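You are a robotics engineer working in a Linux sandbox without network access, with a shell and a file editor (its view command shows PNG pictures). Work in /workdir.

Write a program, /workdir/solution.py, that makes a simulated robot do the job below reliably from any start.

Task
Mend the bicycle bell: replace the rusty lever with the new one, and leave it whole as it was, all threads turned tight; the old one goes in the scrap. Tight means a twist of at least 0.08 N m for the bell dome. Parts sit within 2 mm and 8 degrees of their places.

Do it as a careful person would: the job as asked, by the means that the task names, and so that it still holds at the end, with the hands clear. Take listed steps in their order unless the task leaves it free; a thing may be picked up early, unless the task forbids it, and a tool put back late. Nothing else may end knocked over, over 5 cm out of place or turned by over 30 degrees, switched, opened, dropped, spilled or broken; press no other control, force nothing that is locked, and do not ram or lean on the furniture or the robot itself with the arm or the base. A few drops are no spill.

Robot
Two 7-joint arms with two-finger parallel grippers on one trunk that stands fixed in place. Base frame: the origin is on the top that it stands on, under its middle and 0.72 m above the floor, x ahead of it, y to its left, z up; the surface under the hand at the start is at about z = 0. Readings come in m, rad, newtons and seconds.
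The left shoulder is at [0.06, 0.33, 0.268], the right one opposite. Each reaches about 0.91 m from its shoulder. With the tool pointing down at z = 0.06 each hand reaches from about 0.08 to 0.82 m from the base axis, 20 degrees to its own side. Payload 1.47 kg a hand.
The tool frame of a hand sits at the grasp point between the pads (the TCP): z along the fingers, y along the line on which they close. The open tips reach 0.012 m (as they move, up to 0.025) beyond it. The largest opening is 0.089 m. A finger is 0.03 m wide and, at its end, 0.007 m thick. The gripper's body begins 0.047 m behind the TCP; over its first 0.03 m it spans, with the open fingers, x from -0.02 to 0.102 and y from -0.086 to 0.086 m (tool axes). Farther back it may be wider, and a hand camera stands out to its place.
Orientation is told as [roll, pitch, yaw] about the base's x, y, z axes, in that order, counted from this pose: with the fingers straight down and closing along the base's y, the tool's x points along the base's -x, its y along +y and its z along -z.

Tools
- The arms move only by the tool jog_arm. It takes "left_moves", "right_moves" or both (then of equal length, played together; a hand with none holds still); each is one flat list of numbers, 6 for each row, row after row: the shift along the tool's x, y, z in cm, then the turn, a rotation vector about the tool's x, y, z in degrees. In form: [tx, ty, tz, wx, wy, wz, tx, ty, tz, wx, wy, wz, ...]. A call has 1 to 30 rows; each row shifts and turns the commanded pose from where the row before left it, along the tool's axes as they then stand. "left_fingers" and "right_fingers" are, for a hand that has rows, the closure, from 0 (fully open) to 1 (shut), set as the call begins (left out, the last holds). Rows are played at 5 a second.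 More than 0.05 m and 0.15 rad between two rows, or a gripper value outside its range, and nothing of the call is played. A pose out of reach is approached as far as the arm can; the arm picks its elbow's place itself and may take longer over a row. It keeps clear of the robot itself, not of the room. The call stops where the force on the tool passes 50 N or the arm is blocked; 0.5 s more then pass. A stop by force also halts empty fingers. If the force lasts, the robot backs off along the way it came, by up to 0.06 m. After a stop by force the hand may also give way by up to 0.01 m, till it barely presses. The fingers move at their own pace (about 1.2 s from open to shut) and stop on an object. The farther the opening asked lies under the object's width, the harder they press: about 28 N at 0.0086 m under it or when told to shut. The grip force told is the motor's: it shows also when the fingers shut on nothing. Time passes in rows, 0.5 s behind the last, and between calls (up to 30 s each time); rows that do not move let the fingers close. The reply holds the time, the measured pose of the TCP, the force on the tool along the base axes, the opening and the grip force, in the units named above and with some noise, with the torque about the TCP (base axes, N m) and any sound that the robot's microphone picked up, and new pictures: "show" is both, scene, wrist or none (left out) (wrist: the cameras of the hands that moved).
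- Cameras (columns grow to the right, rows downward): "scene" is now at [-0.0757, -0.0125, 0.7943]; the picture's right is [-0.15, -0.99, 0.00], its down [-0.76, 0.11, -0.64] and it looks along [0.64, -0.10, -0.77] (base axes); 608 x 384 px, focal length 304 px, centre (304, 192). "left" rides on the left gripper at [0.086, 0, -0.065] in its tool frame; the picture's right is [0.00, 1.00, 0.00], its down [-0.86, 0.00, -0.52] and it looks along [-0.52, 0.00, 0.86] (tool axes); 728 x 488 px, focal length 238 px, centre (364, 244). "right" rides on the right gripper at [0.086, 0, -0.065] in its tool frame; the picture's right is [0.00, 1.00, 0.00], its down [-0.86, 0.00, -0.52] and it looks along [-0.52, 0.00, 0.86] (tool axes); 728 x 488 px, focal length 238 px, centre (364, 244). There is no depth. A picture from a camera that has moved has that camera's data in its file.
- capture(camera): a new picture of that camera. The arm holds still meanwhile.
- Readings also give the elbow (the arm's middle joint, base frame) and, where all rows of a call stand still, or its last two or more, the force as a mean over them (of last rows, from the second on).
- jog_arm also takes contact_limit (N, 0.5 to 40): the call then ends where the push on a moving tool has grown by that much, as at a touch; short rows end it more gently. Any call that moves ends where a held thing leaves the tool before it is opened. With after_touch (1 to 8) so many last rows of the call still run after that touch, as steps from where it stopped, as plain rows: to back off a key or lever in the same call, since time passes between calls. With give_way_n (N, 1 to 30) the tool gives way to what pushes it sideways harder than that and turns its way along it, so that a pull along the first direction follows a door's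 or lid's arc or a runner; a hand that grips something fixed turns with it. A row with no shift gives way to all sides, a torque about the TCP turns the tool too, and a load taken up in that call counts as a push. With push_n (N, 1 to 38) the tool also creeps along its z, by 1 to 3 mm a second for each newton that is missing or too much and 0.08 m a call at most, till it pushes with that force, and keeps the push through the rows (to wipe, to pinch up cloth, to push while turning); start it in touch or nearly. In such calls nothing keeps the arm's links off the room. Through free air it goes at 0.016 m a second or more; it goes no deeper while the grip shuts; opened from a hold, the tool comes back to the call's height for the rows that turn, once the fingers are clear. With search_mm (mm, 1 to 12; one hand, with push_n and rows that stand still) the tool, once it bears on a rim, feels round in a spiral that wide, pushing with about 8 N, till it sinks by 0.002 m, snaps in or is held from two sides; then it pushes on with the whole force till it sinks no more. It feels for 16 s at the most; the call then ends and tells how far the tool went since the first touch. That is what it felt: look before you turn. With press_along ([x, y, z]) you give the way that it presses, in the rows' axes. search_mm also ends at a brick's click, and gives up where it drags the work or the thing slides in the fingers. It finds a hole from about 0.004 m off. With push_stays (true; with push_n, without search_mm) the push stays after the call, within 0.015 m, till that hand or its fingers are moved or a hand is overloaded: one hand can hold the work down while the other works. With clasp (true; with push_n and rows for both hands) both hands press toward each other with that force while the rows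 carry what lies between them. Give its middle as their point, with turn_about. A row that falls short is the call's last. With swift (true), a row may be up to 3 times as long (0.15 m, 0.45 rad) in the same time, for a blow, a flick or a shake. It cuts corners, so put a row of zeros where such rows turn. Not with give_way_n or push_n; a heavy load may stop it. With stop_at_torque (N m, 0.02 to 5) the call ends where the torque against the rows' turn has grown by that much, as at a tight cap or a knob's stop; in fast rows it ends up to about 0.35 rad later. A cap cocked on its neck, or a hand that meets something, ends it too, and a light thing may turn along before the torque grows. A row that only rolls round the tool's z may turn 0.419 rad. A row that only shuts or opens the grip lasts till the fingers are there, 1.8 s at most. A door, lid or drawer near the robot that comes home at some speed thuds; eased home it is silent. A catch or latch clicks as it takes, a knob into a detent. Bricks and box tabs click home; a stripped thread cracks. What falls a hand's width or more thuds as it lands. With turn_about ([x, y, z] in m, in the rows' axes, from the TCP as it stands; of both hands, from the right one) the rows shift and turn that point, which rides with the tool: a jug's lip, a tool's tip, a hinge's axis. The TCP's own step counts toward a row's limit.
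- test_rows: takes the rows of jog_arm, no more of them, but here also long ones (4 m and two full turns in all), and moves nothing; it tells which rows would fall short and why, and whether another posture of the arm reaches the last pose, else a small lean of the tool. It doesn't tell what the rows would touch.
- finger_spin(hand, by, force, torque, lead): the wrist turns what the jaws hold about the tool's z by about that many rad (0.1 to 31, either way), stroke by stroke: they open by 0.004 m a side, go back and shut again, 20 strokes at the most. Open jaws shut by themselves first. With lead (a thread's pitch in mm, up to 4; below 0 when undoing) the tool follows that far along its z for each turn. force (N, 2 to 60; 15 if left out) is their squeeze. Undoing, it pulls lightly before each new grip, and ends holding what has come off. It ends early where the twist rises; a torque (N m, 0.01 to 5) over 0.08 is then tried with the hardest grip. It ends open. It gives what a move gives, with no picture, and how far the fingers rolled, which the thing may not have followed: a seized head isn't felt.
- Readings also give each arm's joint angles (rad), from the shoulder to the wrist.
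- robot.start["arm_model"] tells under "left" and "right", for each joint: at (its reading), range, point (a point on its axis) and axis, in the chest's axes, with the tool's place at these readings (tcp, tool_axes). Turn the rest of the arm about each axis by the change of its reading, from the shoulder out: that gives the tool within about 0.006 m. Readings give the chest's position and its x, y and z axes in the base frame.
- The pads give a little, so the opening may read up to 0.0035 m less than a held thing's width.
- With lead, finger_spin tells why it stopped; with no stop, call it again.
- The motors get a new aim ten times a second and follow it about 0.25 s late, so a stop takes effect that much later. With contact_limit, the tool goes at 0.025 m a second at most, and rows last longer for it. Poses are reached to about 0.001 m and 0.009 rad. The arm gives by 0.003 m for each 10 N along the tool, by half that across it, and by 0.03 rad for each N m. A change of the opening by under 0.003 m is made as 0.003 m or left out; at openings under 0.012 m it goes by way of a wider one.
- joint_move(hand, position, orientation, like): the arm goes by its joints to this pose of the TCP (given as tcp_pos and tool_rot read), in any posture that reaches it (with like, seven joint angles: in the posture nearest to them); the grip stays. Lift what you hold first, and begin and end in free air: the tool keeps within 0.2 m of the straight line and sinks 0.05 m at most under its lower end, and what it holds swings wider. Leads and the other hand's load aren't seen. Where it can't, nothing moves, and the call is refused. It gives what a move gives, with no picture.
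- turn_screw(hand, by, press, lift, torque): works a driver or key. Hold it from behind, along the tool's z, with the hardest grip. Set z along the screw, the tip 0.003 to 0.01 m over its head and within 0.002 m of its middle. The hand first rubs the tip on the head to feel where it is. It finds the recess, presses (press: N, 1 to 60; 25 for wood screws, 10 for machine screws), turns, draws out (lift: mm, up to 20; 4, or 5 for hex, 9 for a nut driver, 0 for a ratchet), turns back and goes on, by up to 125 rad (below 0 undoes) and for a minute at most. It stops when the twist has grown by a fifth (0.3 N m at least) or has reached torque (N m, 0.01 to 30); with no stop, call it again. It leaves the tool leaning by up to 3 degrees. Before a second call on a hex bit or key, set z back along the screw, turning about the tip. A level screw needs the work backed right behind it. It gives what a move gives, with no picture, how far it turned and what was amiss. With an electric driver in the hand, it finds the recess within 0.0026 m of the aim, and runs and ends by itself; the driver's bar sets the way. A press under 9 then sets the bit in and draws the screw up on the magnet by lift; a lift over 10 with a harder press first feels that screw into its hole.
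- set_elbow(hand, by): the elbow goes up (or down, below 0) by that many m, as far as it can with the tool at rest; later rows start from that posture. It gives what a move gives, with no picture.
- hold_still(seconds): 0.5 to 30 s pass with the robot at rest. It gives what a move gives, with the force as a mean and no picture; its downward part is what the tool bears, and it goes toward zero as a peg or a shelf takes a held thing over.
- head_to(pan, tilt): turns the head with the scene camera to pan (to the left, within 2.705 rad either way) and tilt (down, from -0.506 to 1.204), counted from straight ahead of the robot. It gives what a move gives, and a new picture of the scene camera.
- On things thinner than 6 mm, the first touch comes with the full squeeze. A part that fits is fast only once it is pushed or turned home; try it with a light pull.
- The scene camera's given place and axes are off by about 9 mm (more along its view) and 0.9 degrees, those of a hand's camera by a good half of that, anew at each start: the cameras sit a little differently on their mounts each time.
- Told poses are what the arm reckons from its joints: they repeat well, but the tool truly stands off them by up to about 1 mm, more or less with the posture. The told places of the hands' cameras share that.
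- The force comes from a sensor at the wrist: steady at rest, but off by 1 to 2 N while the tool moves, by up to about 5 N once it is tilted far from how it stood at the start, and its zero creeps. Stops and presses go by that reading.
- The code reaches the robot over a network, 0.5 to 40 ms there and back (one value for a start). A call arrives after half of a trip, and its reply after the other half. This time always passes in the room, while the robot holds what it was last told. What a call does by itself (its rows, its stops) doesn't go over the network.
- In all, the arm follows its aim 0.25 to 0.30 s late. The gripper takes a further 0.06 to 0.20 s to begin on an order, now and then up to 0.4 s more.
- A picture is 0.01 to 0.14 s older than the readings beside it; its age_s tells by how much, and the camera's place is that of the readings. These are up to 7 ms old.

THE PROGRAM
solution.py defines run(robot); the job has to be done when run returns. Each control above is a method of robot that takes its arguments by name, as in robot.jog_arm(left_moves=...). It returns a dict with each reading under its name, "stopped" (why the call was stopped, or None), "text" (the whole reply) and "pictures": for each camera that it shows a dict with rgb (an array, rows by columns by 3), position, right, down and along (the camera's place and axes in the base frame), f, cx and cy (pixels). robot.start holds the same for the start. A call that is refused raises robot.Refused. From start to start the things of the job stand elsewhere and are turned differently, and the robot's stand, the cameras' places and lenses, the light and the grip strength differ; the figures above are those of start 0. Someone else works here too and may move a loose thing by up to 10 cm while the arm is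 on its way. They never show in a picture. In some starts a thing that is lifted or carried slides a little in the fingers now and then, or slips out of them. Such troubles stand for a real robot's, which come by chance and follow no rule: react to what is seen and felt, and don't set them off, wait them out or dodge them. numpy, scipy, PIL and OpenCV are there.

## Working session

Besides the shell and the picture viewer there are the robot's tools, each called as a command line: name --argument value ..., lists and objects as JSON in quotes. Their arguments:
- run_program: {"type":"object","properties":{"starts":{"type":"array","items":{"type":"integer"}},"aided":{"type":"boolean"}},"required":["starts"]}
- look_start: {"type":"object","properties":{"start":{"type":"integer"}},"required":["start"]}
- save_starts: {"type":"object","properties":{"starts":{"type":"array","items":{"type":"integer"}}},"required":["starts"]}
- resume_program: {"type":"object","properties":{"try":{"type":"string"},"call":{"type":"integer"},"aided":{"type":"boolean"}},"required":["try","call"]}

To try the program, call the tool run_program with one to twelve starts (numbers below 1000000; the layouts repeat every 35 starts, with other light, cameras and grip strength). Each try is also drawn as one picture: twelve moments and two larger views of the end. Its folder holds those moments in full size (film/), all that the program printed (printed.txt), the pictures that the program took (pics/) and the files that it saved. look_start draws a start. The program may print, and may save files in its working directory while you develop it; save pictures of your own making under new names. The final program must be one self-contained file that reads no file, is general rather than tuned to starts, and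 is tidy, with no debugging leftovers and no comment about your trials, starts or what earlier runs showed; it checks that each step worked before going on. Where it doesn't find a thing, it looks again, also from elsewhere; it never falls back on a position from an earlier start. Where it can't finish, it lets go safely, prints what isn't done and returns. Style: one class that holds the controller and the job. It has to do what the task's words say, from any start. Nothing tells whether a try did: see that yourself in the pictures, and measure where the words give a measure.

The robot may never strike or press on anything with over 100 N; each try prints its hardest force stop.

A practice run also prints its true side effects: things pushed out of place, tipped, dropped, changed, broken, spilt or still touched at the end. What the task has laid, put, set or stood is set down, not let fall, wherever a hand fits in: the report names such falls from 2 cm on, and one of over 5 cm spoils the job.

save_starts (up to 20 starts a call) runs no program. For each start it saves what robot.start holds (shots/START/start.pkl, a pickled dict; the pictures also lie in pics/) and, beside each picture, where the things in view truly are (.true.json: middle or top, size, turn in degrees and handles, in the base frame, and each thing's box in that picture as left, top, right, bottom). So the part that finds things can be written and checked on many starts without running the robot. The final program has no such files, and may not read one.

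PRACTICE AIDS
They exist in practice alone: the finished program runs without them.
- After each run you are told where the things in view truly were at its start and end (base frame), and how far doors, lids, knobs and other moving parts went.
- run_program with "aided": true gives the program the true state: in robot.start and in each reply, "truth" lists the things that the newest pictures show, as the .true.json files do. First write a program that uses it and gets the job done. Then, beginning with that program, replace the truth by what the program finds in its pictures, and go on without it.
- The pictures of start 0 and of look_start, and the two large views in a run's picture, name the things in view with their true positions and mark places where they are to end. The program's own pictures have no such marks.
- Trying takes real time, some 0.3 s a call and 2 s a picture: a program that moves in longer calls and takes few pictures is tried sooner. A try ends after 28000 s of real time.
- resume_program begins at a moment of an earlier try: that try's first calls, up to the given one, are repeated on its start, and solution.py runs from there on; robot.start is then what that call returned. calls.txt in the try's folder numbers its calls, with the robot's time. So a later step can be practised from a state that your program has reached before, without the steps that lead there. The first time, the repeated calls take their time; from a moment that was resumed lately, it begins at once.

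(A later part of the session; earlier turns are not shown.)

```bash
cd /workdir; ls; wc -l src/*.py; cat build.sh; grep -n "def " src/d_job.py src/c_robot.py
```

```text
build.sh
dev
pics
runs
shots
solution.py
src
start0
view
  226 src/a_geometry.py
  280 src/b_vision.py
  282 src/c_robot.py
  835 src/d_job.py
 1623 total
#!/bin/sh
cd /workdir; cat src/a_geometry.py src/b_vision.py src/c_robot.py src/d_job.py > solution.py
[ "$1" = dev ] && cat dev/debug.py >> solution.py
[ -n "$2" ] && cat "$2" >> solution.py
python3 -m pyflakes solution.py 2>/dev/null; python3 -c "import ast;ast.parse(open('solution.py').read())"; wc -l solution.py
src/d_job.py:8:    def __init__(self, robot):
src/d_job.py:28:    def tool(self):
src/d_job.py:32:    def width(self):
src/d_job.py:35:    def torque(self):
src/d_job.py:38:    def polar(self, tool):
src/d_job.py:41:    def look(self):
src/d_job.py:48:    def bodies(self, without=None):
src/d_job.py:51:    def carried(self):
src/d_job.py:54:    def holds(self, grip):
src/d_job.py:57:    def note(self, reply):
src/d_job.py:67:    def rows(self, poses):
src/d_job.py:71:    def moves(self, rows):
src/d_job.py:74:    def jog(self, rows, opening=None, **options):
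src/d_job.py:84:    def stay(self, rows=1, **options):
src/d_job.py:87:    def slide(self, target, step=0.02, **options):
src/d_job.py:90:    def rise(self, height, step=0.02, **options):
src/d_job.py:93:    def spin(self, angle, step=22.5 * DEG, **options):
src/d_job.py:98:    def touch_down(self, target, early, late):
src/d_job.py:104:    def follow(self, path, opening):
src/d_job.py:113:    def over_table(self, points):
src/d_job.py:116:    def clear(self, poses, opening, near=False, without=None):
src/d_job.py:140:    def route(self, target, opening, onward):
src/d_job.py:155:    def go(self, target, opening=None, goal=None, without=None):
src/d_job.py:170:    def swing(self, radius, azimuth, twist, height=HIGH + 0.03):
src/d_job.py:179:    def stand_aside(self, hand):
src/d_job.py:183:    def use(self, hand):
src/d_job.py:192:    def lookouts(self, place, height, twist):
src/d_job.py:202:    def look_round(self, place, height):
src/d_job.py:208:    def look_with_head(self):
src/d_job.py:214:    def spot_bell(self, views):
src/d_job.py:220:    def find_bell(self):
src/d_job.py:240:    def calibrate(self, views, spread, guesses=None):
src/d_job.py:254:    def set_stand(self, place):
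src/d_job.py:259:    def feel_dome(self):
src/d_job.py:274:    def survey(self, *names):
src/d_job.py:297:    def clues(self, name, views, rests, step):
src/d_job.py:305:    def locate(self, name, views):
src/d_job.py:315:    def lose(self, name):
src/d_job.py:321:    def confirm(self, name):
src/d_job.py:336:    def inspect(self, name, near):
src/d_job.py:362:    def suspects(self, name):
src/d_job.py:376:    def search(self, name):
src/d_job.py:385:    def find_lost(self):
src/d_job.py:389:    def stands(self, name):
src/d_job.py:394:    def in_tray(self, name):
src/d_job.py:400:    def has_slid(self, view):
src/d_job.py:417:    def measure_load(self, view):
src/d_job.py:429:    def measure_seat(self, name, view):
src/d_job.py:437:    def good_grips(self, name):
src/d_job.py:447:    def has_missed(self, target):
src/d_job.py:451:    def close_on(self, name, grip):
src/d_job.py:462:    def take_up(self, name, grip):
src/d_job.py:469:    def pick(self, name, grips, turns=(np.eye(4),)):
src/d_job.py:483:    def reach_seat(self, name):
src/d_job.py:492:    def lift_out(self, name):
src/d_job.py:501:    def fetch(self, name):
src/d_job.py:513:    def take(self, name):
src/d_job.py:527:    def let_go(self, place):
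src/d_job.py:535:    def leave_on(self, level):
src/d_job.py:545:    def resting(self, spot, twist, *lean):
src/d_job.py:551:    def twists(self, across=False):
src/d_job.py:557:    def free_spots(self):
src/d_job.py:569:    def reach_spot(self):
src/d_job.py:584:    def tip_over(self):
src/d_job.py:593:    def lay_down(self):
src/d_job.py:612:    def wind_back(self, grip, angle):
src/d_job.py:619:    def stroke(self, grip, angle, step=22.5 * DEG, **options):
src/d_job.py:626:    def unscrew(self, grip):
src/d_job.py:642:    def screw_on(self, grip):
src/d_job.py:651:    def tighten(self, grip):
src/d_job.py:668:    def set_aside(self, name):
src/d_job.py:676:    def reach_tray(self):
src/d_job.py:686:    def scrap(self, name):
src/d_job.py:703:    def slip_on(self, name, seat):
src/d_job.py:724:    def bring_in(self, name):
src/d_job.py:734:    def leave_in_seat(self, name):
src/d_job.py:740:    def install(self, name):
src/d_job.py:746:    def straighten(self, name):
src/d_job.py:759:    def screw_down(self, name):
src/d_job.py:775:    def withdraw(self):
src/d_job.py:782:    def recover(self, name):
src/d_job.py:794:    def persist(self, step, *names):
src/d_job.py:808:    def give_up(self):
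src/d_job.py:818:    def mend(self):
src/d_job.py:834:def run(robot):
src/c_robot.py:9:def leaflet_likeness(views, place):
src/c_robot.py:18:def find_leaflet(views, bare, stand):
src/c_robot.py:41:def table_top(bare, points):
src/c_robot.py:48:def is_littered(view, spot, bodies):
src/c_robot.py:68:def tip_reach(opening):
src/c_robot.py:74:def finger_corners(opening, slack=0.0):
src/c_robot.py:83:def hand_points(opening):
src/c_robot.py:90:def arm_points(shoulder, tool):
src/c_robot.py:107:def wrist_stretched(shoulder, tool):
src/c_robot.py:114:def to_polar(shoulder, tool):
src/c_robot.py:127:def from_polar(shoulder, radius, azimuth, height, twist, *lean):
src/c_robot.py:131:def sweep(start, end, height, bow):
src/c_robot.py:143:def outward(lean, twist):
src/c_robot.py:193:def grip_of(tool, width, firm=True):
src/c_robot.py:198:def fitting_grips(name):
src/c_robot.py:207:def spins(name):
src/c_robot.py:213:def turned_like(name, place, other):
src/c_robot.py:219:def gear_way_round(views, place):
src/c_robot.py:232:def setting_pitch(name, held, width):
src/c_robot.py:242:def pinch_grips(name, place, ends):
src/c_robot.py:263:def span_of(corners, direction):
src/c_robot.py:270:def loose_grips(name, place):
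```

```bash
cd /workdir; cat src/d_job.py
```

```text
# ---------------------------------------------------------------- the robot at work

class BellMender:
    """The controller and the job. A step that does not work raises RuntimeError."""

    def __init__(self, robot):
        self.robot = robot
        self.state = robot.start
        self.hand = self.main_hand = "right"
        chest = pose(self.state["chest position"], np.array(self.state["chest axes"]).T)
        self.model = self.state["arm_model"]
        self.shoulders = {hand: apply(chest, self.model[hand]["point"][1]) for hand in HANDS}
        self.mounts = {}                            # the pose of each hand's camera in its tool
        self.places = {}                            # the poses of the things that lie about or sit in the bell
        self.lost = {}                              # the last poses of the things that have to be looked for
        self.seats = {}                             # where the parts belong
        self.seated = set()                         # the parts that are on their pins
        self.load = self.held = self.grip = None    # the part in the hand, its pose in the tool, and the grip
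        self.misses = []                            # tool poses at which a grip failed
        self.bare = np.zeros(CELLS.shape[:2], bool)
        self.table_edges = np.zeros((1, 3))
        self.level = 0.0

    # ------------------------------------------------------------ readings

    def tool(self):
        rotation = Rotation.from_euler("xyz", self.state[f"{self.hand}_tool_rot"]).as_matrix()
        return pose(self.state[f"{self.hand}_tcp_pos"], rotation) @ DOWN

    def width(self):
        return self.state[f"{self.hand}_grip_width"]

    def torque(self):
        return self.state[f"{self.hand}_ft_torque"][2]

    def polar(self, tool):
        return to_polar(self.shoulders[self.hand], tool)

    def look(self):
        """A new picture of the working hand's camera."""
        picture, tool = self.robot.capture(camera=self.hand)["pictures"][self.hand], self.tool()
        fingers = [solid("black", corners) for corners in [*finger_corners(self.width(), slack=1.0), PALM]]
        mount = self.mounts.setdefault(self.hand, inverse(tool) @ camera_of(picture))
        return view_of(picture, tool, mount, [(fingers, tool)])

    def bodies(self, without=None):
        return [(SHAPES[name], place) for name, place in self.places.items() if name != without]

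    def carried(self):
        return SHAPES[self.load], self.tool() @ self.held

    def holds(self, grip):
        return grip.least < self.width() < grip.width + 3 * MM

    def note(self, reply):
        """Takes over the readings after a move, and notices if the load is gone."""
        self.state = reply
        if self.load and ("left the tool" in (reply["stopped"] or "") or self.width() < self.grip.shut + 2 * MM):
            name, self.load = self.load, None
            self.lost[name] = self.tool() @ self.held
            raise RuntimeError(f"the {name} slipped out of the fingers")

    # ------------------------------------------------------------ moving

    def rows(self, poses):
        """The steps that lead from where the tool is through the poses."""
        return [difference(a, b) for a, b in zip([self.tool(), *poses], poses)]

    def moves(self, rows):
        return {f"{self.hand}_moves": (np.array(rows) * np.repeat([100, 1 / DEG], 3)).ravel().tolist()}

    def jog(self, rows, opening=None, **options):
        """Plays rows of steps. Tells whether the robot stopped on the way."""
        if opening is not None:
            options[f"{self.hand}_fingers"] = float(np.clip(1 - opening / WIDEST, 0, 1))
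        for first in range(0, len(rows), 30):
            self.note(self.robot.jog_arm(**self.moves(rows[first:first + 30]), **options))
            if self.state["stopped"]:
                return True
        return False

    def stay(self, rows=1, **options):
        return self.jog(np.zeros((rows, 6)), **options)

    def slide(self, target, step=0.02, **options):
        return self.jog(self.rows(line(self.tool(), target, step)), **options)

    def rise(self, height, step=0.02, **options):
        return self.slide(shift(z=height) @ self.tool(), step, **options)

    def spin(self, angle, step=22.5 * DEG, **options):
        """Sets the fingers, then turns the upright tool about its axis, anticlockwise seen from above."""
        count = int(np.ceil(abs(angle) / step - 0.05))
        return self.jog([np.zeros(6)] + [np.eye(6)[5] * -angle / max(count, 1)] * count, **options)

    def touch_down(self, target, early, late):
        """Goes straight down to a pose, the last of the way by feel. Tells how far over it the tool met something."""
        if not self.slide(shift(z=early) @ target, 5 * MM, contact_limit=4):
            self.slide(shift(z=-late) @ target, 1 * MM, contact_limit=2)
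        return self.tool()[2, 3] - target[2, 3]

    def follow(self, path, opening):
        """Travels along a path. The elbow swings out as the hand turns, so it is raised again on the way."""
        for leg in np.array_split(path, len(path) // 16 + 1):
            if self.jog(self.rows(leg), opening) or np.linalg.norm(self.tool()[:3, 3] - leg[-1][:3, 3]) > 0.01:
                raise RuntimeError("the hand did not get to where it was sent")
            arm = arm_points(self.shoulders[self.hand], self.tool())
            if arm is not None and arm[7, 2] - self.state[f"{self.hand}_elbow"][2] > 0.015:
                self.note(self.robot.set_elbow(hand=self.hand, by=0.3))

    def over_table(self, points):
        return (points[..., :2] @ self.table_edges[:, :2].T + self.table_edges[:, 2] <= 0).all()

    def clear(self, poses, opening, near=False, without=None):
        """Whether the arm reaches all the poses while it, the hand and its load keep off the table and the things.

        With near, they may come close. A leaning hand has to stay over the table: what is beside that is not known.
        """
        shoulder, hand = self.shoulders[self.hand], hand_points(opening)
        arms = [arm_points(shoulder, tool) for tool in poses]
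        if any(arm is None for arm in arms) or any(wrist_stretched(shoulder, tool) for tool in poses):
            return False
        if self.load:
            hand = np.concatenate([hand, apply(self.held, corners_of(SHAPES[self.load]))])
        points, arms = np.concatenate([apply(tool, hand) for tool in poses]), np.concatenate(arms)
        if points[:, 2].min() < self.level or arms[:, 2].min() < self.level + 0.05:
            return False
        if any(tilt_of(tool @ DOWN) > 20 * DEG for tool in poses):
            if not all(self.over_table(body[body[:, 2] < 0.2]) for body in (points, arms)):
                return False
        for name, place in self.places.items():
            solids = SHAPES[name] + (GUARD if name == "stand" and not near else [])
            room = 2 * MM if near else ROOM.get(name, 4 * MM)
            if name != without and (gap(points, solids, place, room) < room or gap(arms, solids, place, 0.07) < 0.07):
                return False
        return True

    def route(self, target, opening, onward):
        """A free way to a pose (to some height, round the shoulder, and on to it) that the arm can go on from."""
        start, end = self.polar(self.tool()), self.polar(target)
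        low, high = sorted((start[2], end[2]))
        heights = [high, *np.arange(high + 0.03, HIGH + 0.05, 0.04), *np.arange(low, high, 0.05)[::-1]]
        for bow, height in product((0.0, 0.1), heights):
            across = [from_polar(self.shoulders[self.hand], *place) for place in sweep(start, end, height, bow)]
            away, onto = line(self.tool(), across[0], 0.03), across[1:] + line(across[-1], target, 0.03)
            if self.clear(onto if height >= start[2] else away + onto, opening):
                path = away + onto
                probe = path[::len(path) // 24 + 1] + [target, *onward]
                verdict = self.robot.test_rows(**self.moves(self.rows(probe)))["text"]
                return path if "every row is in reach" in verdict else None
        return None

    def go(self, target, opening=None, goal=None, without=None):
        """Travels to a pose, if there is a way there and from there straight on to the goal. Tells whether it went.

        The thing named by without does not count as in the way to the goal.
        """
        width = self.width() if opening is None else opening
        onward = [] if goal is None else line(target, shift(z=2.5 * MM) @ goal, 0.01)
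        if not (15 * DEG < self.polar(target)[3] < 345 * DEG and self.clear([target], width)
                and (not onward or self.clear(onward, width, True, without))):
            return False
        path = self.route(target, width, onward[-1:])
        if path:
            self.follow(path, opening)
        return bool(path)

    def swing(self, radius, azimuth, twist, height=HIGH + 0.03):
        """Goes by the joints, high over everything, to a posture with the elbow up."""
        self.rise(max(HIGH + 0.03 - self.tool()[2, 3], 0), 0.03)
        target = from_polar(self.shoulders[self.hand], radius, azimuth, height, twist)
        sign = np.sign(self.model[self.hand]["axis"][0][2])
        self.note(self.robot.joint_move(
            hand=self.hand, position=target[:3, 3].tolist(), orientation=[0.0, 0.0, float(wrap(azimuth + twist))],
            like=[float(sign * azimuth), -0.4, 0.0, 1.9, 0.0, 1.5, float(sign * (np.pi - twist))]))

    def stand_aside(self, hand):
        self.hand = hand
        self.swing(0.26, np.sign(self.shoulders[hand][1]) * 65 * DEG, np.pi, 0.45)

    def use(self, hand):
        """Takes the other arm out of the way and brings this one over the bell."""
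        self.stand_aside(HANDS[hand == "left"])
        self.hand = hand
        radius, azimuth = self.polar(self.places["stand"])[:2]
        self.swing(np.clip(radius, 0.25, 0.52), azimuth, 45 * DEG)

    # ------------------------------------------------------------ finding the bell

    def lookouts(self, place, height, twist):
        """Tool poses from which to look at a place: over it, or else from higher up and nearer to the bell."""
        toward = (self.places["stand"] - place)[:3, 3] / max(distance(self.places["stand"], place), 0.15)
        for back, up in [(0, 0)] + [(0, 0.06), (0.06, 0.06), (0.12, 0.08)] * (height < HIGH):
            radius, azimuth = self.polar(pose(back * toward) @ place)[:2]
            radius = np.clip(radius, 0.22, 0.78 if height < 0.12 else 0.67 if height < HIGH else 0.52)
            aside = 0.06 / radius * np.sign(np.pi - twist) * (height >= HIGH)
            lean = outward(np.interp(radius, [0.67, 0.78], [0, 27]) * DEG, twist)
            yield from_polar(self.shoulders[self.hand], radius, azimuth + aside, self.level + height + up, twist, *lean)

    def look_round(self, place, height):
        """Pictures from over a place, with the hand turned all ways; from high up, also from both sides of it."""
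        twists = np.array([45, 135, 225, 315])[::1 if self.polar(self.tool())[3] < np.pi else -1] * DEG
        return [self.look() for twist in twists
                if any(self.go(target, WIDEST) for target in self.lookouts(place, height, twist))]

    def look_with_head(self):
        """Pictures of the whole table, with both arms out of the way."""
        for hand in HANDS:
            self.stand_aside(hand)
        return [view_of(self.robot.head_to(pan=pan, tilt=0.95)["pictures"]["scene"]) for pan in (0.0, -0.8, 0.8)]

    def spot_bell(self, views):
        """The score and the pose of what looks most like the bell on its stand."""
        poses = stances(SHAPES["bell"], UP, self.level, 10)
        found = [pair for view in views for pair in sightings(view, SHAPES["bell"], poses, [], np.zeros(2), 1.0)]
        return max(found, key=lambda pair: pair[0], default=(0.0, None))

    def find_bell(self):
        """Finds the bell and brings the nearer hand over it. Returns that hand's pictures of all around."""
        score, place = self.spot_bell(view_of(picture) for picture in self.robot.start["pictures"].values())
        for _ in range(3):
            if score < 0.3:
                score, place = self.spot_bell(self.look_with_head())
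            if place is None:
                continue
            self.places["stand"] = place
            self.main_hand = min(HANDS, key=lambda hand: distance(pose(self.shoulders[hand]), place))
            self.use(self.main_hand)
            views = self.look_round(place, HIGH)
            score, place = self.spot_bell(views)
            if score < 0.45:
                score = 0.0
            elif distance(place, self.places["stand"]) < 0.06:
                self.places["stand"] = place
                return views
        raise RuntimeError("the bell was not found")

    def calibrate(self, views, spread, guesses=None):
        """Fits the stand's pose and the mount of the hand's camera to pictures of the bell from several sides."""
        shape = SHAPES["bell" if "dome" in self.seated else "stand"]
        others = [(SHAPES[name], self.places[name]) for name in self.seated - {"dome"}]
        if guesses:
            guesses = [fit([view], shape, guess, (10, 10, 5, 1, 1, 6), others, (10, 6, 3, 2))[0]
                       for view, guess in zip(views, guesses)]
        place, share, mount = fit(views, shape, self.places["stand"], spread, others, (10, 6, 3, 2, 2),
                                  mount=self.mounts.get(self.hand), guesses=guesses)
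        if share < 0.6:
            raise RuntimeError("the stand does not look as it should")
        self.mounts[self.hand] = mount
        return place

    def set_stand(self, place):
        self.places["stand"], self.level = place, place[2, 3]
        self.seats = {name: place @ part.seat for name, part in PARTS.items()}
        self.places.update({name: self.seats[name] for name in self.seated})

    def feel_dome(self):
        """How much higher than expected the dome's top is, by a touch of the shut fingers."""
        top = self.seats["dome"] @ shift(z=DOME_TOP - CAP[2, 3] + tip_reach(0))
        for spin in spins("dome"):
            target = top @ spin @ DOWN
            if self.go(shift(z=0.02) @ target, 0.0):
                self.stay(2)
                height = self.touch_down(target, 6 * MM, 6 * MM)
                touched = self.state["stopped"]
                self.rise(0.02)
                if touched and abs(height) < 6 * MM:
                    return height
                break
        raise RuntimeError("the dome was not felt where it was seen")

    def survey(self, *names):
        """Measures the bell, and finds the free table, the leaflet and the named things."""
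        self.places, self.lost, self.seated, self.level = {}, {}, set(PARTS) - {"new lever"}, 0.0
        views = self.find_bell()
        self.set_stand(self.places["stand"])
        guesses = [self.spot_bell([view]) for view in views]
< truncated lines 280-528 >
...d back."""
        name, self.load = self.load, None
        self.places[name] = place
        self.stay(opening=self.grip.opening)
        self.rise(0.01, 5 * MM)
        self.rise(HOVER - 0.01)

    def leave_on(self, level):
        """Lets go of the load where it touches a level, and looks whether it stands there."""
        name, place = self.load, self.tool() @ self.held
        if tilt_of(place) < 30 * DEG:
            self.let_go(shift(*place[:2, 3], level) @ turn(z=yaw_of(place)))
            self.confirm(name)
        else:
            self.let_go(place)
            self.lose(name)

    def resting(self, spot, twist, *lean):
        """The tool pose with this twist and lean that rests the load on a spot."""
        tool, solids = from_polar(self.shoulders[self.hand], *self.polar(spot)[:2], 0, twist, *lean), SHAPES[self.load]
        lowest = min(bottom_of(solids, tool @ self.held), apply(tool, hand_points(self.grip.width))[:, 2].min())
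        return pose(spot[:3, 3] - [*middle_of(solids, tool @ self.held)[:2, 3], lowest]) @ tool

    def twists(self, across=False):
        """Twists of the hand, all round or only those at which it pitches across the arm's plane; the nearest first."""
        now = self.polar(self.tool())[3]
        twists = [90 * DEG, 270 * DEG] if across else (now + np.arange(8) * 45 * DEG) % (2 * np.pi)
        return sorted(twists, key=lambda twist: abs(twist - now))

    def free_spots(self):
        """Places on the bare table with room around them, the handiest first."""
        room = cv2.distanceTransform(self.bare.astype(np.uint8), cv2.DIST_L2, 5) * CELL
        spots = CELLS[::2, ::2][room[::2, ::2] > 0.06]
        for name, place in self.places.items():
            spots = spots[np.linalg.norm(spots - place[:2, 3], axis=1) > (0.14 if name == "tray" else 0.085)]
        cost = np.linalg.norm(spots - self.places["stand"][:2, 3], axis=1)
        for hand in {self.hand, self.main_hand}:
            radius = np.linalg.norm(spots - self.shoulders[hand][:2], axis=1)
            cost += 3 * np.abs(radius - np.clip(radius, 0.28, 0.62))
        return [shift(*spot, self.level) for spot in spots[np.argsort(cost)]]

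    def reach_spot(self):
        """Brings the load over a free spot, as upright as may be and handy for the next grip. Returns spot and pose.

        The hand leans far only across the arm's plane, where the wrist has the most room.
        """
        best, good = setting_pitch(self.load, self.held, self.grip.width)[0], self.good_grips(self.load)[0].tool
        for pitch, spot in product((best, 0.8 * best, 0.5 * best, 0.0), self.free_spots()[:240:3]):
            across = abs(pitch) > 20 * DEG or tilt_of(DOWN @ turn(y=pitch) @ self.held) > 20 * DEG
            for twist in self.twists(across):
                target = self.resting(spot, twist, 0, pitch)
                handy = 40 * DEG < to_polar(self.shoulders[self.main_hand], target @ self.held @ good)[3] < 320 * DEG
                if (handy or across) and self.go(shift(z=LIFT) @ target, goal=target):
                    return spot, target
        raise RuntimeError(f"there is no free spot for the {self.load}")

    def tip_over(self):
        """Presses the rim of the leaning dome on the table and draws it along, which turns it between the fingers."""
        start, back = self.tool(), self.carried()[1][:3, 2] * [-1, -1, 0]
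        step = pose(back / np.linalg.norm(back) * 0.01)
        for _ in range(6):
            onward = step @ self.tool()
            if onward[2, 3] > start[2, 3] - 5 * MM and self.clear([shift(z=7 * MM) @ onward], self.width()):
                self.slide(onward, 1 * MM, push_n=9, press_along=(-start[2, :3]).tolist())

    def lay_down(self):
        """Sets the load down on the table."""
        for attempt in range(8):
            spot, target = self.reach_spot()
            view = self.look()
            if attempt < 4 and self.has_slid(view):
                continue
            if attempt > 3 or not is_littered(view, spot, [self.carried()]):
                if self.touch_down(target, 5 * MM, 6 * MM) < 5 * MM or attempt > 3:
                    if self.load == "dome" and 35 * DEG < tilt_of(self.carried()[1]) < 85 * DEG:
                        self.tip_over()
                    self.leave_on(self.level)
                    return
                self.rise(LIFT)
            self.bare[np.linalg.norm(CELLS - spot[:2, 3], axis=-1) < 0.02] = False
        raise RuntimeError(f"the {self.load} was not set down")

    # ------------------------------------------------------------ the thread

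    def wind_back(self, grip, angle):
        """Lets go of the dome and turns the hand to the start of a stroke."""
        start = self.seats["dome"] @ turn(z=angle) @ grip.tool
        self.spin(wrap(yaw_of(start) - yaw_of(self.tool())), opening=grip.opening)
        if np.linalg.norm(difference(self.tool(), start)[:3]) > 0.7 * MM:
            self.slide(start)

    def stroke(self, grip, angle, step=22.5 * DEG, **options):
        """Grips the dome and turns it. Tells whether the robot stopped on the way."""
        stopped = self.spin(angle, step, opening=grip.shut, **options)
        if not self.holds(grip):
            raise RuntimeError("the fingers do not hold the dome")
        return stopped

    def unscrew(self, grip):
        """Turns the dome stroke by stroke till a light pull lifts it. If it has caught, it is run in a little first.

        The strokes are counted, so that it can end turned as it was.
        """
        for count in range(40):
            self.wind_back(grip, -STROKE)
            self.stroke(grip, 2 * STROKE)
            if abs(self.torque()) > CAUGHT:
                self.wind_back(grip, STROKE)
                self.stroke(grip, -STROKE, 7.5 * DEG, stop_at_torque=0.06)
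            elif not self.rise(4 * MM, 1.1 * MM, contact_limit=2.5):
                self.places["dome"] = self.tool() @ inverse(grip.tool) @ turn(z=(2 * count + 1) * STROKE + RESERVE)
                return
        raise RuntimeError("the dome does not come off")

    def screw_on(self, grip):
        """Turns the dome down its thread till it is tight."""
        for count in range(30):
            self.wind_back(grip, STROKE)
            press = {} if count else {"push_n": 3}
            if self.stroke(grip, -2 * STROKE, 7.5 * DEG, stop_at_torque=0.06, **press) and self.tighten(grip):
                return
        raise RuntimeError("the dome does not get tight")

    def tighten(self, grip):
        """Turns the dome on in small steps till the torque is well over what is asked. Tells whether it got there."""
        self.wind_back(grip, STROKE)
        rest = [self.torque()]
        for _ in range(2):
            self.stay()
            rest.append(self.torque())
        torques = [0.0]
        for _ in range(25):
            self.stroke(grip, -2 * DEG, 2 * DEG)
            torques.append(self.torque() - np.mean(rest))
            if np.mean(torques[-2:]) > TIGHT:
                return True
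        return False

    # ------------------------------------------------------------ the steps of the job

    def set_aside(self, name):
        """Takes a part out of the bell and stands it on the table."""
        if not self.stands(name):
            self.take(name)
            self.lay_down()
        if not self.stands(name):
            raise RuntimeError(f"the {name} does not stand where it was put")

    def reach_tray(self):
        """Brings the load over the tray, leaning out if that is far. Returns the pose that rests it there."""
        spot = self.places["tray"] @ shift(z=TRAY_FLOOR)
        pitch = setting_pitch(self.load, self.held, self.grip.width)[0]
        for lean, extra, twist in product((0, 15, 25, 35, 45), (pitch, 0.0), self.twists()):
            target = self.resting(spot, twist, *outward(lean * DEG, twist) + [0, extra])
            if self.go(shift(z=HOVER) @ target, goal=target):
                return target
        raise RuntimeError("the hand does not reach the tray")

    def scrap(self, name):
        """Sets a part down in the tray."""
        if name in self.seated or not self.pick(name, loose_grips(name, self.places[name])):
            if self.in_tray(name):
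                return
            self.take(name)
        target, before = self.reach_tray(), self.places["tray"]
        if not self.confirm("tray"):
            raise RuntimeError("the tray is not where it was")
        if self.touch_down(pose(self.places["tray"][:3, 3] - before[:3, 3]) @ target, 6 * MM, 6 * MM) > 12 * MM:
            raise RuntimeError(f"the {name} met something over the tray")
        self.rise(1.5 * MM)
        self.leave_on(self.level + TRAY_FLOOR)
        self.find_lost()
        if not self.in_tray(name):
            raise RuntimeError(f"the {name} is not in the tray")

    def slip_on(self, name, seat):
        """Lowers the load over its pin till it sits."""
        target = seat @ inverse(self.held)
        down = (inverse(target)[:3, :3] @ [0, 0, -1]).tolist()
        self.slide(shift(z=PARTS[name].pin + 5 * MM) @ target, 5 * MM)
        self.slide(shift(z=-1 * MM) @ target, 1 * MM, contact_limit=1.5)
        for feel, slack in ((False, 1.3 * MM), (False, 2.5 * MM), (True, 1.3 * MM), (False, 2.5 * MM)):
            height = self.tool()[2, 3] - target[2, 3]
            if feel and height > PARTS[name].pin - 3 * MM:
                self.stay(5, push_n=5, search_mm=3, press_along=down)
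            else:
                self.stay(min(8 + int(max(height, 0) / 1.3 / MM), 30), push_n=4, give_way_n=1, press_along=down)
            slack = 4 * MM if name == "dome" else slack
            if self.tool()[2, 3] - target[2, 3] > slack and self.has_slid(self.look()):
                target = seat @ inverse(self.held)
            if self.carried()[1][2, 3] - seat[2, 3] < slack:
                if distance(self.carried()[1], seat) < 4 * MM:
                    return
                break
        raise RuntimeError(f"the {name} does not go onto its pin")

    def bring_in(self, name):
        """Takes a part and lowers it into its seat, where it stays in the fingers."""
        self.take(name)
        self.measure_load(self.look())
        if not self.go(shift(z=LIFT) @ self.seats[name] @ inverse(self.held)):
            raise RuntimeError(f"the hand does not get the {name} to the bell")
        view = self.look()
        self.measure_load(view)
        self.slip_on(name, self.measure_seat(name, view))

    def leave_in_seat(self, name):
        self.seated.add(name)
        self.let_go(self.seats[name])
        if not self.confirm(name):
            raise RuntimeError(f"the {name} is not seen in its seat")

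    def install(self, name):
        """Puts a part on its pin, unless it is all the way down on that already."""
        if name not in self.seated or self.places[name][2, 3] > self.seats[name][2, 3] + MM:
            self.bring_in(name)
            self.leave_in_seat(name)

    def straighten(self, name):
        """Checks how a part in the bell is turned, and turns it to its place if it is off."""
        self.install(name)
        for _ in range(3):
            grip = self.reach_seat(name)
            if abs(difference(self.seats[name], self.places[name])[5]) < 3 * DEG:
                return
            self.close_on(name, grip)
            self.take_up(name, grip)
            self.jog(self.rows(line(self.tool(), self.seats[name] @ inverse(self.held), 1 * MM, 0.03)))
            self.leave_in_seat(name)
        raise RuntimeError(f"the {name} does not stay straight")

    def screw_down(self, name):
        """Checks the works, puts the dome on, turns it tight, and feels that it sits as low as it did at first."""
        self.set_aside(name)
        self.straighten("new lever")
        self.straighten("striker")
        self.bring_in(name)
        self.load, self.places[name] = None, self.seats[name]
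        self.seated.add(name)
        self.screw_on(self.grip)
        self.stay(opening=self.grip.opening)
        self.rise(HOVER)
        if self.feel_dome() > 1.3 * MM:
            raise RuntimeError("the dome sits too high")

    # ------------------------------------------------------------ the job, and its mishaps

    def withdraw(self):
        """Draws the hand up out of what it was doing. Tells whether it was held back."""
        if not self.load:
            self.stay(opening=min(self.width() + PLAY, WIDEST))
        height = np.clip(self.level + 0.16 - self.tool()[2, 3], 0, LIFT if self.load else HOVER)
        return self.rise(height, 5 * MM, contact_limit=10)

    def recover(self, name):
        """Empties the hand after a mishap with a part, and stops trusting in where that is."""
        if not self.load:
            self.lose(name)
        if self.withdraw() and self.load:
            self.let_go(self.tool() @ self.held)
            self.lose(name)
        if self.load:
            self.lay_down()
        if "stand" in self.places:
            self.use(self.main_hand)

    def persist(self, step, *names):
        """Does a step, after each mishap anew. Tells whether it worked in the end."""
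        for attempt in range(ATTEMPTS):
            try:
                if attempt:
                    self.recover(names[0])
                if step != self.survey:
                    self.find_lost()
                step(*names)
                return True
            except (RuntimeError, ValueError, self.robot.Refused) as mishap:
                print(f"Mishap: {mishap}.")
        return False

    def give_up(self):
        """Sets down what the hand holds, right where it is, and takes the hand away."""
        try:
            if self.load:
                self.touch_down(shift(z=self.level - bottom_of(*self.carried())) @ self.tool(), 6 * MM, 6 * MM)
                self.let_go(self.tool() @ self.held)
            self.withdraw()
        except (RuntimeError, self.robot.Refused) as mishap:
            print(f"Mishap: {mishap}.")

    def mend(self):
        steps = [("find the bell, the {} and the {}", self.survey, "tray", "new lever"),
                 *(("take the {} off", self.set_aside, name) for name in ("dome", "striker", "gear")),
                 ("put the {} in the scrap", self.scrap, "rusty lever"),
                 *(("fit the {}", self.install, name) for name in ("new lever", "gear", "striker")),
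                 ("screw the {} on tight", self.screw_down, "dome"),
                 ("set the {} straight", self.straighten, "new lever")]
        for index, (_, step, *names) in enumerate(steps):
            if not self.persist(step, *names):
                self.give_up()
                print("Not done:", "; ".join(text.format(*names) for text, _, *names in steps[index:]))
                return
        self.rise(0.1)
        print("The bell is mended and the rusty lever is in the scrap.")


def run(robot):
    BellMender(robot).mend()
```

```bash
cd /workdir; sed -n 274,535p src/d_job.py
```

```text
    def survey(self, *names):
        """Measures the bell, and finds the free table, the leaflet and the named things."""
        self.places, self.lost, self.seated, self.level = {}, {}, set(PARTS) - {"new lever"}, 0.0
        views = self.find_bell()
        self.set_stand(self.places["stand"])
        guesses = [self.spot_bell([view]) for view in views]
        guesses = [place if score > 0.4 else self.places["stand"] for score, place in guesses]
        self.set_stand(self.calibrate(views, (10, 10, 1, 0, 0, 6), guesses))
        cells = np.dstack([CELLS, np.full(CELLS.shape[:2], self.level)])
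        bare = np.any([shows(view, "table", cells) for view in views], 0)
        self.bare, self.table_edges = table_top(bare, [shoulder[:2] for shoulder in self.shoulders.values()])
        leaflet = find_leaflet(views, bare, self.places["stand"])
        if leaflet is not None:
            self.places["leaflet"] = leaflet
        views += self.look_round(self.places["stand"], 0.145)
        self.set_stand(self.calibrate(views, (3, 3, 1, 0, 0, 2)))
        self.set_stand(shift(z=self.feel_dome()) @ self.places["stand"])
        self.set_stand(self.calibrate(views, (3, 3, 0, 0, 0, 2)))
        for name in names:
            self.locate(name, views)

    # ------------------------------------------------------------ finding loose things

    def clues(self, name, views, rests, step):
        """What looks like a thing lying on the table: (score, pose, picture), the likeliest first."""
        solids, others, near = SHAPES[name], self.bodies(name), self.places["stand"][:2, 3]
        found = [(score, place, view) for view, up in product(views, rests)
                 for score, place in sightings(view, solids, stances(solids, up, self.level, step), others, near, 0.7)
                 if self.over_table(place[:3, 3])]
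        return sorted(found, key=lambda clue: -clue[0])

    def locate(self, name, views):
        """Notes where the pictures show a thing standing upright; if they do not, it counts as lost."""
        fits = [fit([view], SHAPES[name], place, (6, 6, 0, 0, 0, 10), self.bodies(name))
                for score, place, view in self.clues(name, views, [UP], 10)[:3] if score > 0.3]
        place, share, _ = max(fits, key=lambda result: result[1], default=(None, 0.0, None))
        if share > 0.5:
            self.places[name] = place
        else:
            self.lost[name] = self.places["stand"]

    def lose(self, name):
        """Notes that a thing has to be looked for."""
        if name in self.places:
            self.lost[name] = self.places.pop(name)
        self.seated.discard(name)

    def confirm(self, name):
        """Checks by a picture that a thing is where it is thought to be, and measures it there. If not, it is lost."""
        last = self.places[name]
        flat_disc = name in PARTS and not PARTS[name].period and abs(last[2, 2]) > 0.97
        spread = (*((0.4, 0.4, 1.5) if name in self.seated else (6, 6, 0)), 0, 0, 0 if flat_disc else 10)
        view, others = self.look(), self.bodies(name) + ([self.carried()] if self.load else [])
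        place, share, _ = max((fit([view], SHAPES[name], last, spread, others, reaches, pose(last[:3, 3]))
                               for reaches in ((5, 3, 2, 2), (12, 8, 5, 3, 2))), key=lambda result: result[1])
        moved = np.linalg.norm(place[:3, 3] - last[:3, 3])
        if not (share > 0.3 and moved < 2 * MM or share > 0.6 and name not in self.seated):
            self.lose(name)
            return False
        self.places[name] = pose(last[:3, 3], place[:3, :3]) if name in self.seated else place
        return True

    def inspect(self, name, near):
        """Looks closely at a place from all sides. If a lost thing lies there, notes how, and tells so."""
        ledges = [("tray", 0.08, TRAY_FLOOR), ("stand", 0.09, 5.8 * MM), ("stand", 0.05, POST[2, 3])]
        heights = [0.0] + [height for thing, radius, height in ledges
                           if thing in self.places and distance(self.places[thing], near) < radius]
        views, seat = self.look_round(near, heights[-1] + 0.08), self.seats.get(name)
        vacant = name in PARTS and all(PARTS[other] is not PARTS[name] for other in self.seated)
        guesses = [seat] if vacant and distance(seat, near) < 0.06 else []
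        score, place = recognise(views, SHAPES[name], RESTS[name], self.level + np.array(heights), self.bodies(),
                                 near[:2, 3], guesses)
        if place is None:
            return False
        on_pin = bool(guesses) and distance(place, seat) < 2.5 * MM and tilt_of(place) < 8 * DEG
        on_pin = on_pin and -2 * MM < place[2, 3] - seat[2, 3] < PARTS[name].pin
        if score < (0.4 if on_pin else 0.6 if len(views) > 1 else 0.8):
            return False
        if on_pin:
            raised = place[2, 3] - seat[2, 3]
            place = shift(z=raised * (raised > 2 * MM)) @ seat @ turn(z=difference(seat, place)[5])
            self.seated.add(name)
        elif name == "gear":
            place = gear_way_round(views, place)
        last = self.lost.pop(name)
        self.places[name] = turned_like(name, place, seat if on_pin else last) if name in PARTS else place
        return True

    def suspects(self, name):
        """Places at which a lost thing may lie, as seen from over its last place and then from all round the bell."""
        stand, last = self.places["stand"], self.lost[name]
        if last[2, 3] < self.level + 0.04:
            yield last
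        elif distance(last, stand) < 0.03:
            yield stand
        stations = [(stand, HIGH)] + [(stand @ at(yaw=yaw) @ shift(0.2), HIGH) for yaw in (270, 180, 90, 0)]
        for place, height in [(last, 0.19), *stations]:
            for score, guess, _ in self.clues(name, self.look_round(place, height), RESTS[name], 30)[:12]:
                if score > 0.45:
                    yield middle_of(SHAPES[name], guess)
            yield from (last, stand)

    def search(self, name):
        tried = []
        for place in self.suspects(name):
            if all(distance(place, other) > 0.03 for other in tried):
                if self.inspect(name, place):
                    return
                tried.append(place)
        raise RuntimeError(f"the {name} was not found")

    def find_lost(self):
        for name in list(self.lost):
            self.search(name)

    def stands(self, name):
        """Whether a part is known to stand upright on the table."""
        place = self.places.get(name)
        return place is not None and tilt_of(place) < 8 * DEG and place[2, 3] < self.level + 3 * MM

    def in_tray(self, name):
        middle = inverse(self.places["tray"]) @ middle_of(SHAPES[name], self.places[name])
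        return np.abs(middle[:2, 3]).max() < 50 * MM and middle[2, 3] < 24 * MM

    # ------------------------------------------------------------ what the hand holds

    def has_slid(self, view):
        """Whether a picture shows the load turned or shifted between the fingers. If so, notes how it sits now."""
        solids, last = self.carried()
        pinch = self.tool() @ shift(z=tip_reach(self.grip.width) - 4 * MM)
        place, share = last, 0.0
        for pitch, drop in ((0, 0), (0, 4), (-7, 2), (7, 2), (-15, 3), (15, 3), (-24, 5), (24, 5)):
            guess = pinch @ shift(z=drop * MM) @ turn(y=pitch * DEG) @ inverse(pinch) @ last
            other, better, _ = fit([view], solids, guess, (1, 1, 2, 1, 8, 1), self.bodies(), axes=pinch)
            if better > share + 0.1:
                place, share = other, better
        change = difference(pinch, place @ inverse(last) @ pinch)
        limit = (9 if self.load == "gear" else 3.5) * DEG
        if share < 0.45 or (abs(change[4]) < limit and abs(change[2]) < 2 * MM):
            return False
        self.held = inverse(self.tool()) @ place
        return True

    def measure_load(self, view):
        """Finds exactly how the load sits in the fingers. The hand can make up for a small part's slight lean."""
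        if self.has_slid(view) and (self.load == "dome" or tilt_of(DOWN @ self.held) > 10 * DEG):
            raise RuntimeError(f"the {self.load} has slid in the fingers")
        solids, last = self.carried()
        spread = (3, 1, 0.3, 0.5, 4 if self.load == "striker" else 1, 1)
        fits = [fit([view], solids, last @ at(x), spread, self.bodies()) for x in (0, -3, 3)]
        place, share, _ = max(fits, key=lambda result: result[1])
        if share < 0.4:
            raise RuntimeError(f"the {self.load} does not sit in the fingers as it should")
        self.held = inverse(self.tool()) @ place

    def measure_seat(self, name, view):
        """The seat of a part as this very picture shows it."""
        others = [(RACK, self.places["stand"]), *self.bodies("stand"), self.carried()]
        place, share, _ = fit([view], BASE, self.places["stand"], (0.3, 0.3, 0, 0, 0, 0.1), others, (3, 2, 2))
        return place @ PARTS[name].seat if share > 0.5 else self.seats[name]

    # ------------------------------------------------------------ taking

    def good_grips(self, name):
        """The grips with which the main hand can work at a part's seat."""
        shoulder, spare = self.shoulders[self.main_hand], 20 * DEG + STROKE * (name == "dome")
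        targets = [(grip, self.seats[name] @ grip.tool) for grip in fitting_grips(name)]
        grips = [grip for grip, target in targets if arm_points(shoulder, target) is not None
                 and spare < to_polar(shoulder, target)[3] < 2 * np.pi - spare]
        if not grips:
            raise RuntimeError(f"the seat of the {name} is out of reach")
        return grips

    def has_missed(self, target):
        ways = [difference(target, miss) for miss in self.misses]
        return any(np.linalg.norm(way[:3]) < 3 * MM and np.linalg.norm(way[3:]) < 10 * DEG for way in ways)

    def close_on(self, name, grip):
        """Moves in over a part and grips it."""
        target = self.places[name] @ grip.tool
        self.slide(target @ shift(z=-0.03), opening=grip.opening)
        if not self.slide(target, 5 * MM, contact_limit=4) or difference(self.tool(), target)[2] < 1.5 * MM:
            self.stay(opening=grip.shut)
            if self.holds(grip):
                return
        self.misses.append(target)
        raise RuntimeError(f"the fingers did not get hold of the {name}")

    def take_up(self, name, grip):
        """Notes the gripped part as the load, centred between the fingers."""
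        self.load, self.grip = name, grip
        self.held = inverse(self.tool()) @ self.places.pop(name)
        self.held[1, 3] = inverse(grip.tool)[1, 3]
        self.seated.discard(name)

    def pick(self, name, grips, turns=(np.eye(4),)):
        """Picks a loose part up with the first grip that gets at it, turned by one of the turns. Tells if one does."""
        for spin, grip in product(turns, grips):
            target = self.places[name] @ spin @ grip.tool
            if not self.has_missed(target) and self.go(target @ BACK, grip.opening, target, name):
                self.places[name] = self.places[name] @ spin
                if not self.confirm(name):
                    raise RuntimeError(f"the {name} is not where it was")
                self.close_on(name, grip)
                self.take_up(name, grip)
                self.slide(self.tool() @ BACK)
                return True
        return False

    def reach_seat(self, name):
        """Brings the open fingers over a part in the bell and measures how that is turned. Returns the grip."""
        for grip in sorted(self.good_grips(name), key=lambda grip: self.has_missed(self.places[name] @ grip.tool)):
            if self.go(shift(z=HOVER) @ self.places[name] @ grip.tool, grip.opening):
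                if not self.confirm(name):
                    raise RuntimeError(f"the {name} is not seen in the bell")
                return grip
        raise RuntimeError(f"the hand does not get at the {name}")

    def lift_out(self, name):
        grip = self.reach_seat(name)
        self.close_on(name, grip)
        if name == "dome":
            self.unscrew(grip)
        self.take_up(name, grip)
        if self.rise(LIFT, 5 * MM, contact_limit=10):
            raise RuntimeError(f"the {name} does not come off")

    def fetch(self, name):
        """Moves a part that lies awkwardly to a handy spot, and as far upright as one grip allows."""
        grips = list(loose_grips(name, self.places[name]))
        if not self.pick(name, grips):
            self.use(HANDS[self.main_hand == "left"])
            self.calibrate(self.look_round(self.places["stand"], HIGH), (0.5, 0.5, 0.5, 0, 0, 0))
            if not self.pick(name, grips):
                raise RuntimeError(f"neither hand gets at the {name}")
        self.lay_down()
        if self.hand != self.main_hand:
            self.use(self.main_hand)

    def take(self, name):
        """Gets a part into the main hand, with a grip that fits it into the bell."""
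        for _ in range(8):
            self.find_lost()
            if name in self.seated:
                self.lift_out(name)
                return
            if tilt_of(self.places[name]) < 8 * DEG and self.pick(name, self.good_grips(name), spins(name)):
                return
            self.fetch(name)
        raise RuntimeError(f"the {name} cannot be stood upright")

    # ------------------------------------------------------------ putting down

    def let_go(self, place):
        """Opens the fingers, notes where the load stays, and draws the hand back."""
        name, self.load = self.load, None
        self.places[name] = place
        self.stay(opening=self.grip.opening)
        self.rise(0.01, 5 * MM)
        self.rise(HOVER - 0.01)

    def leave_on(self, level):
```

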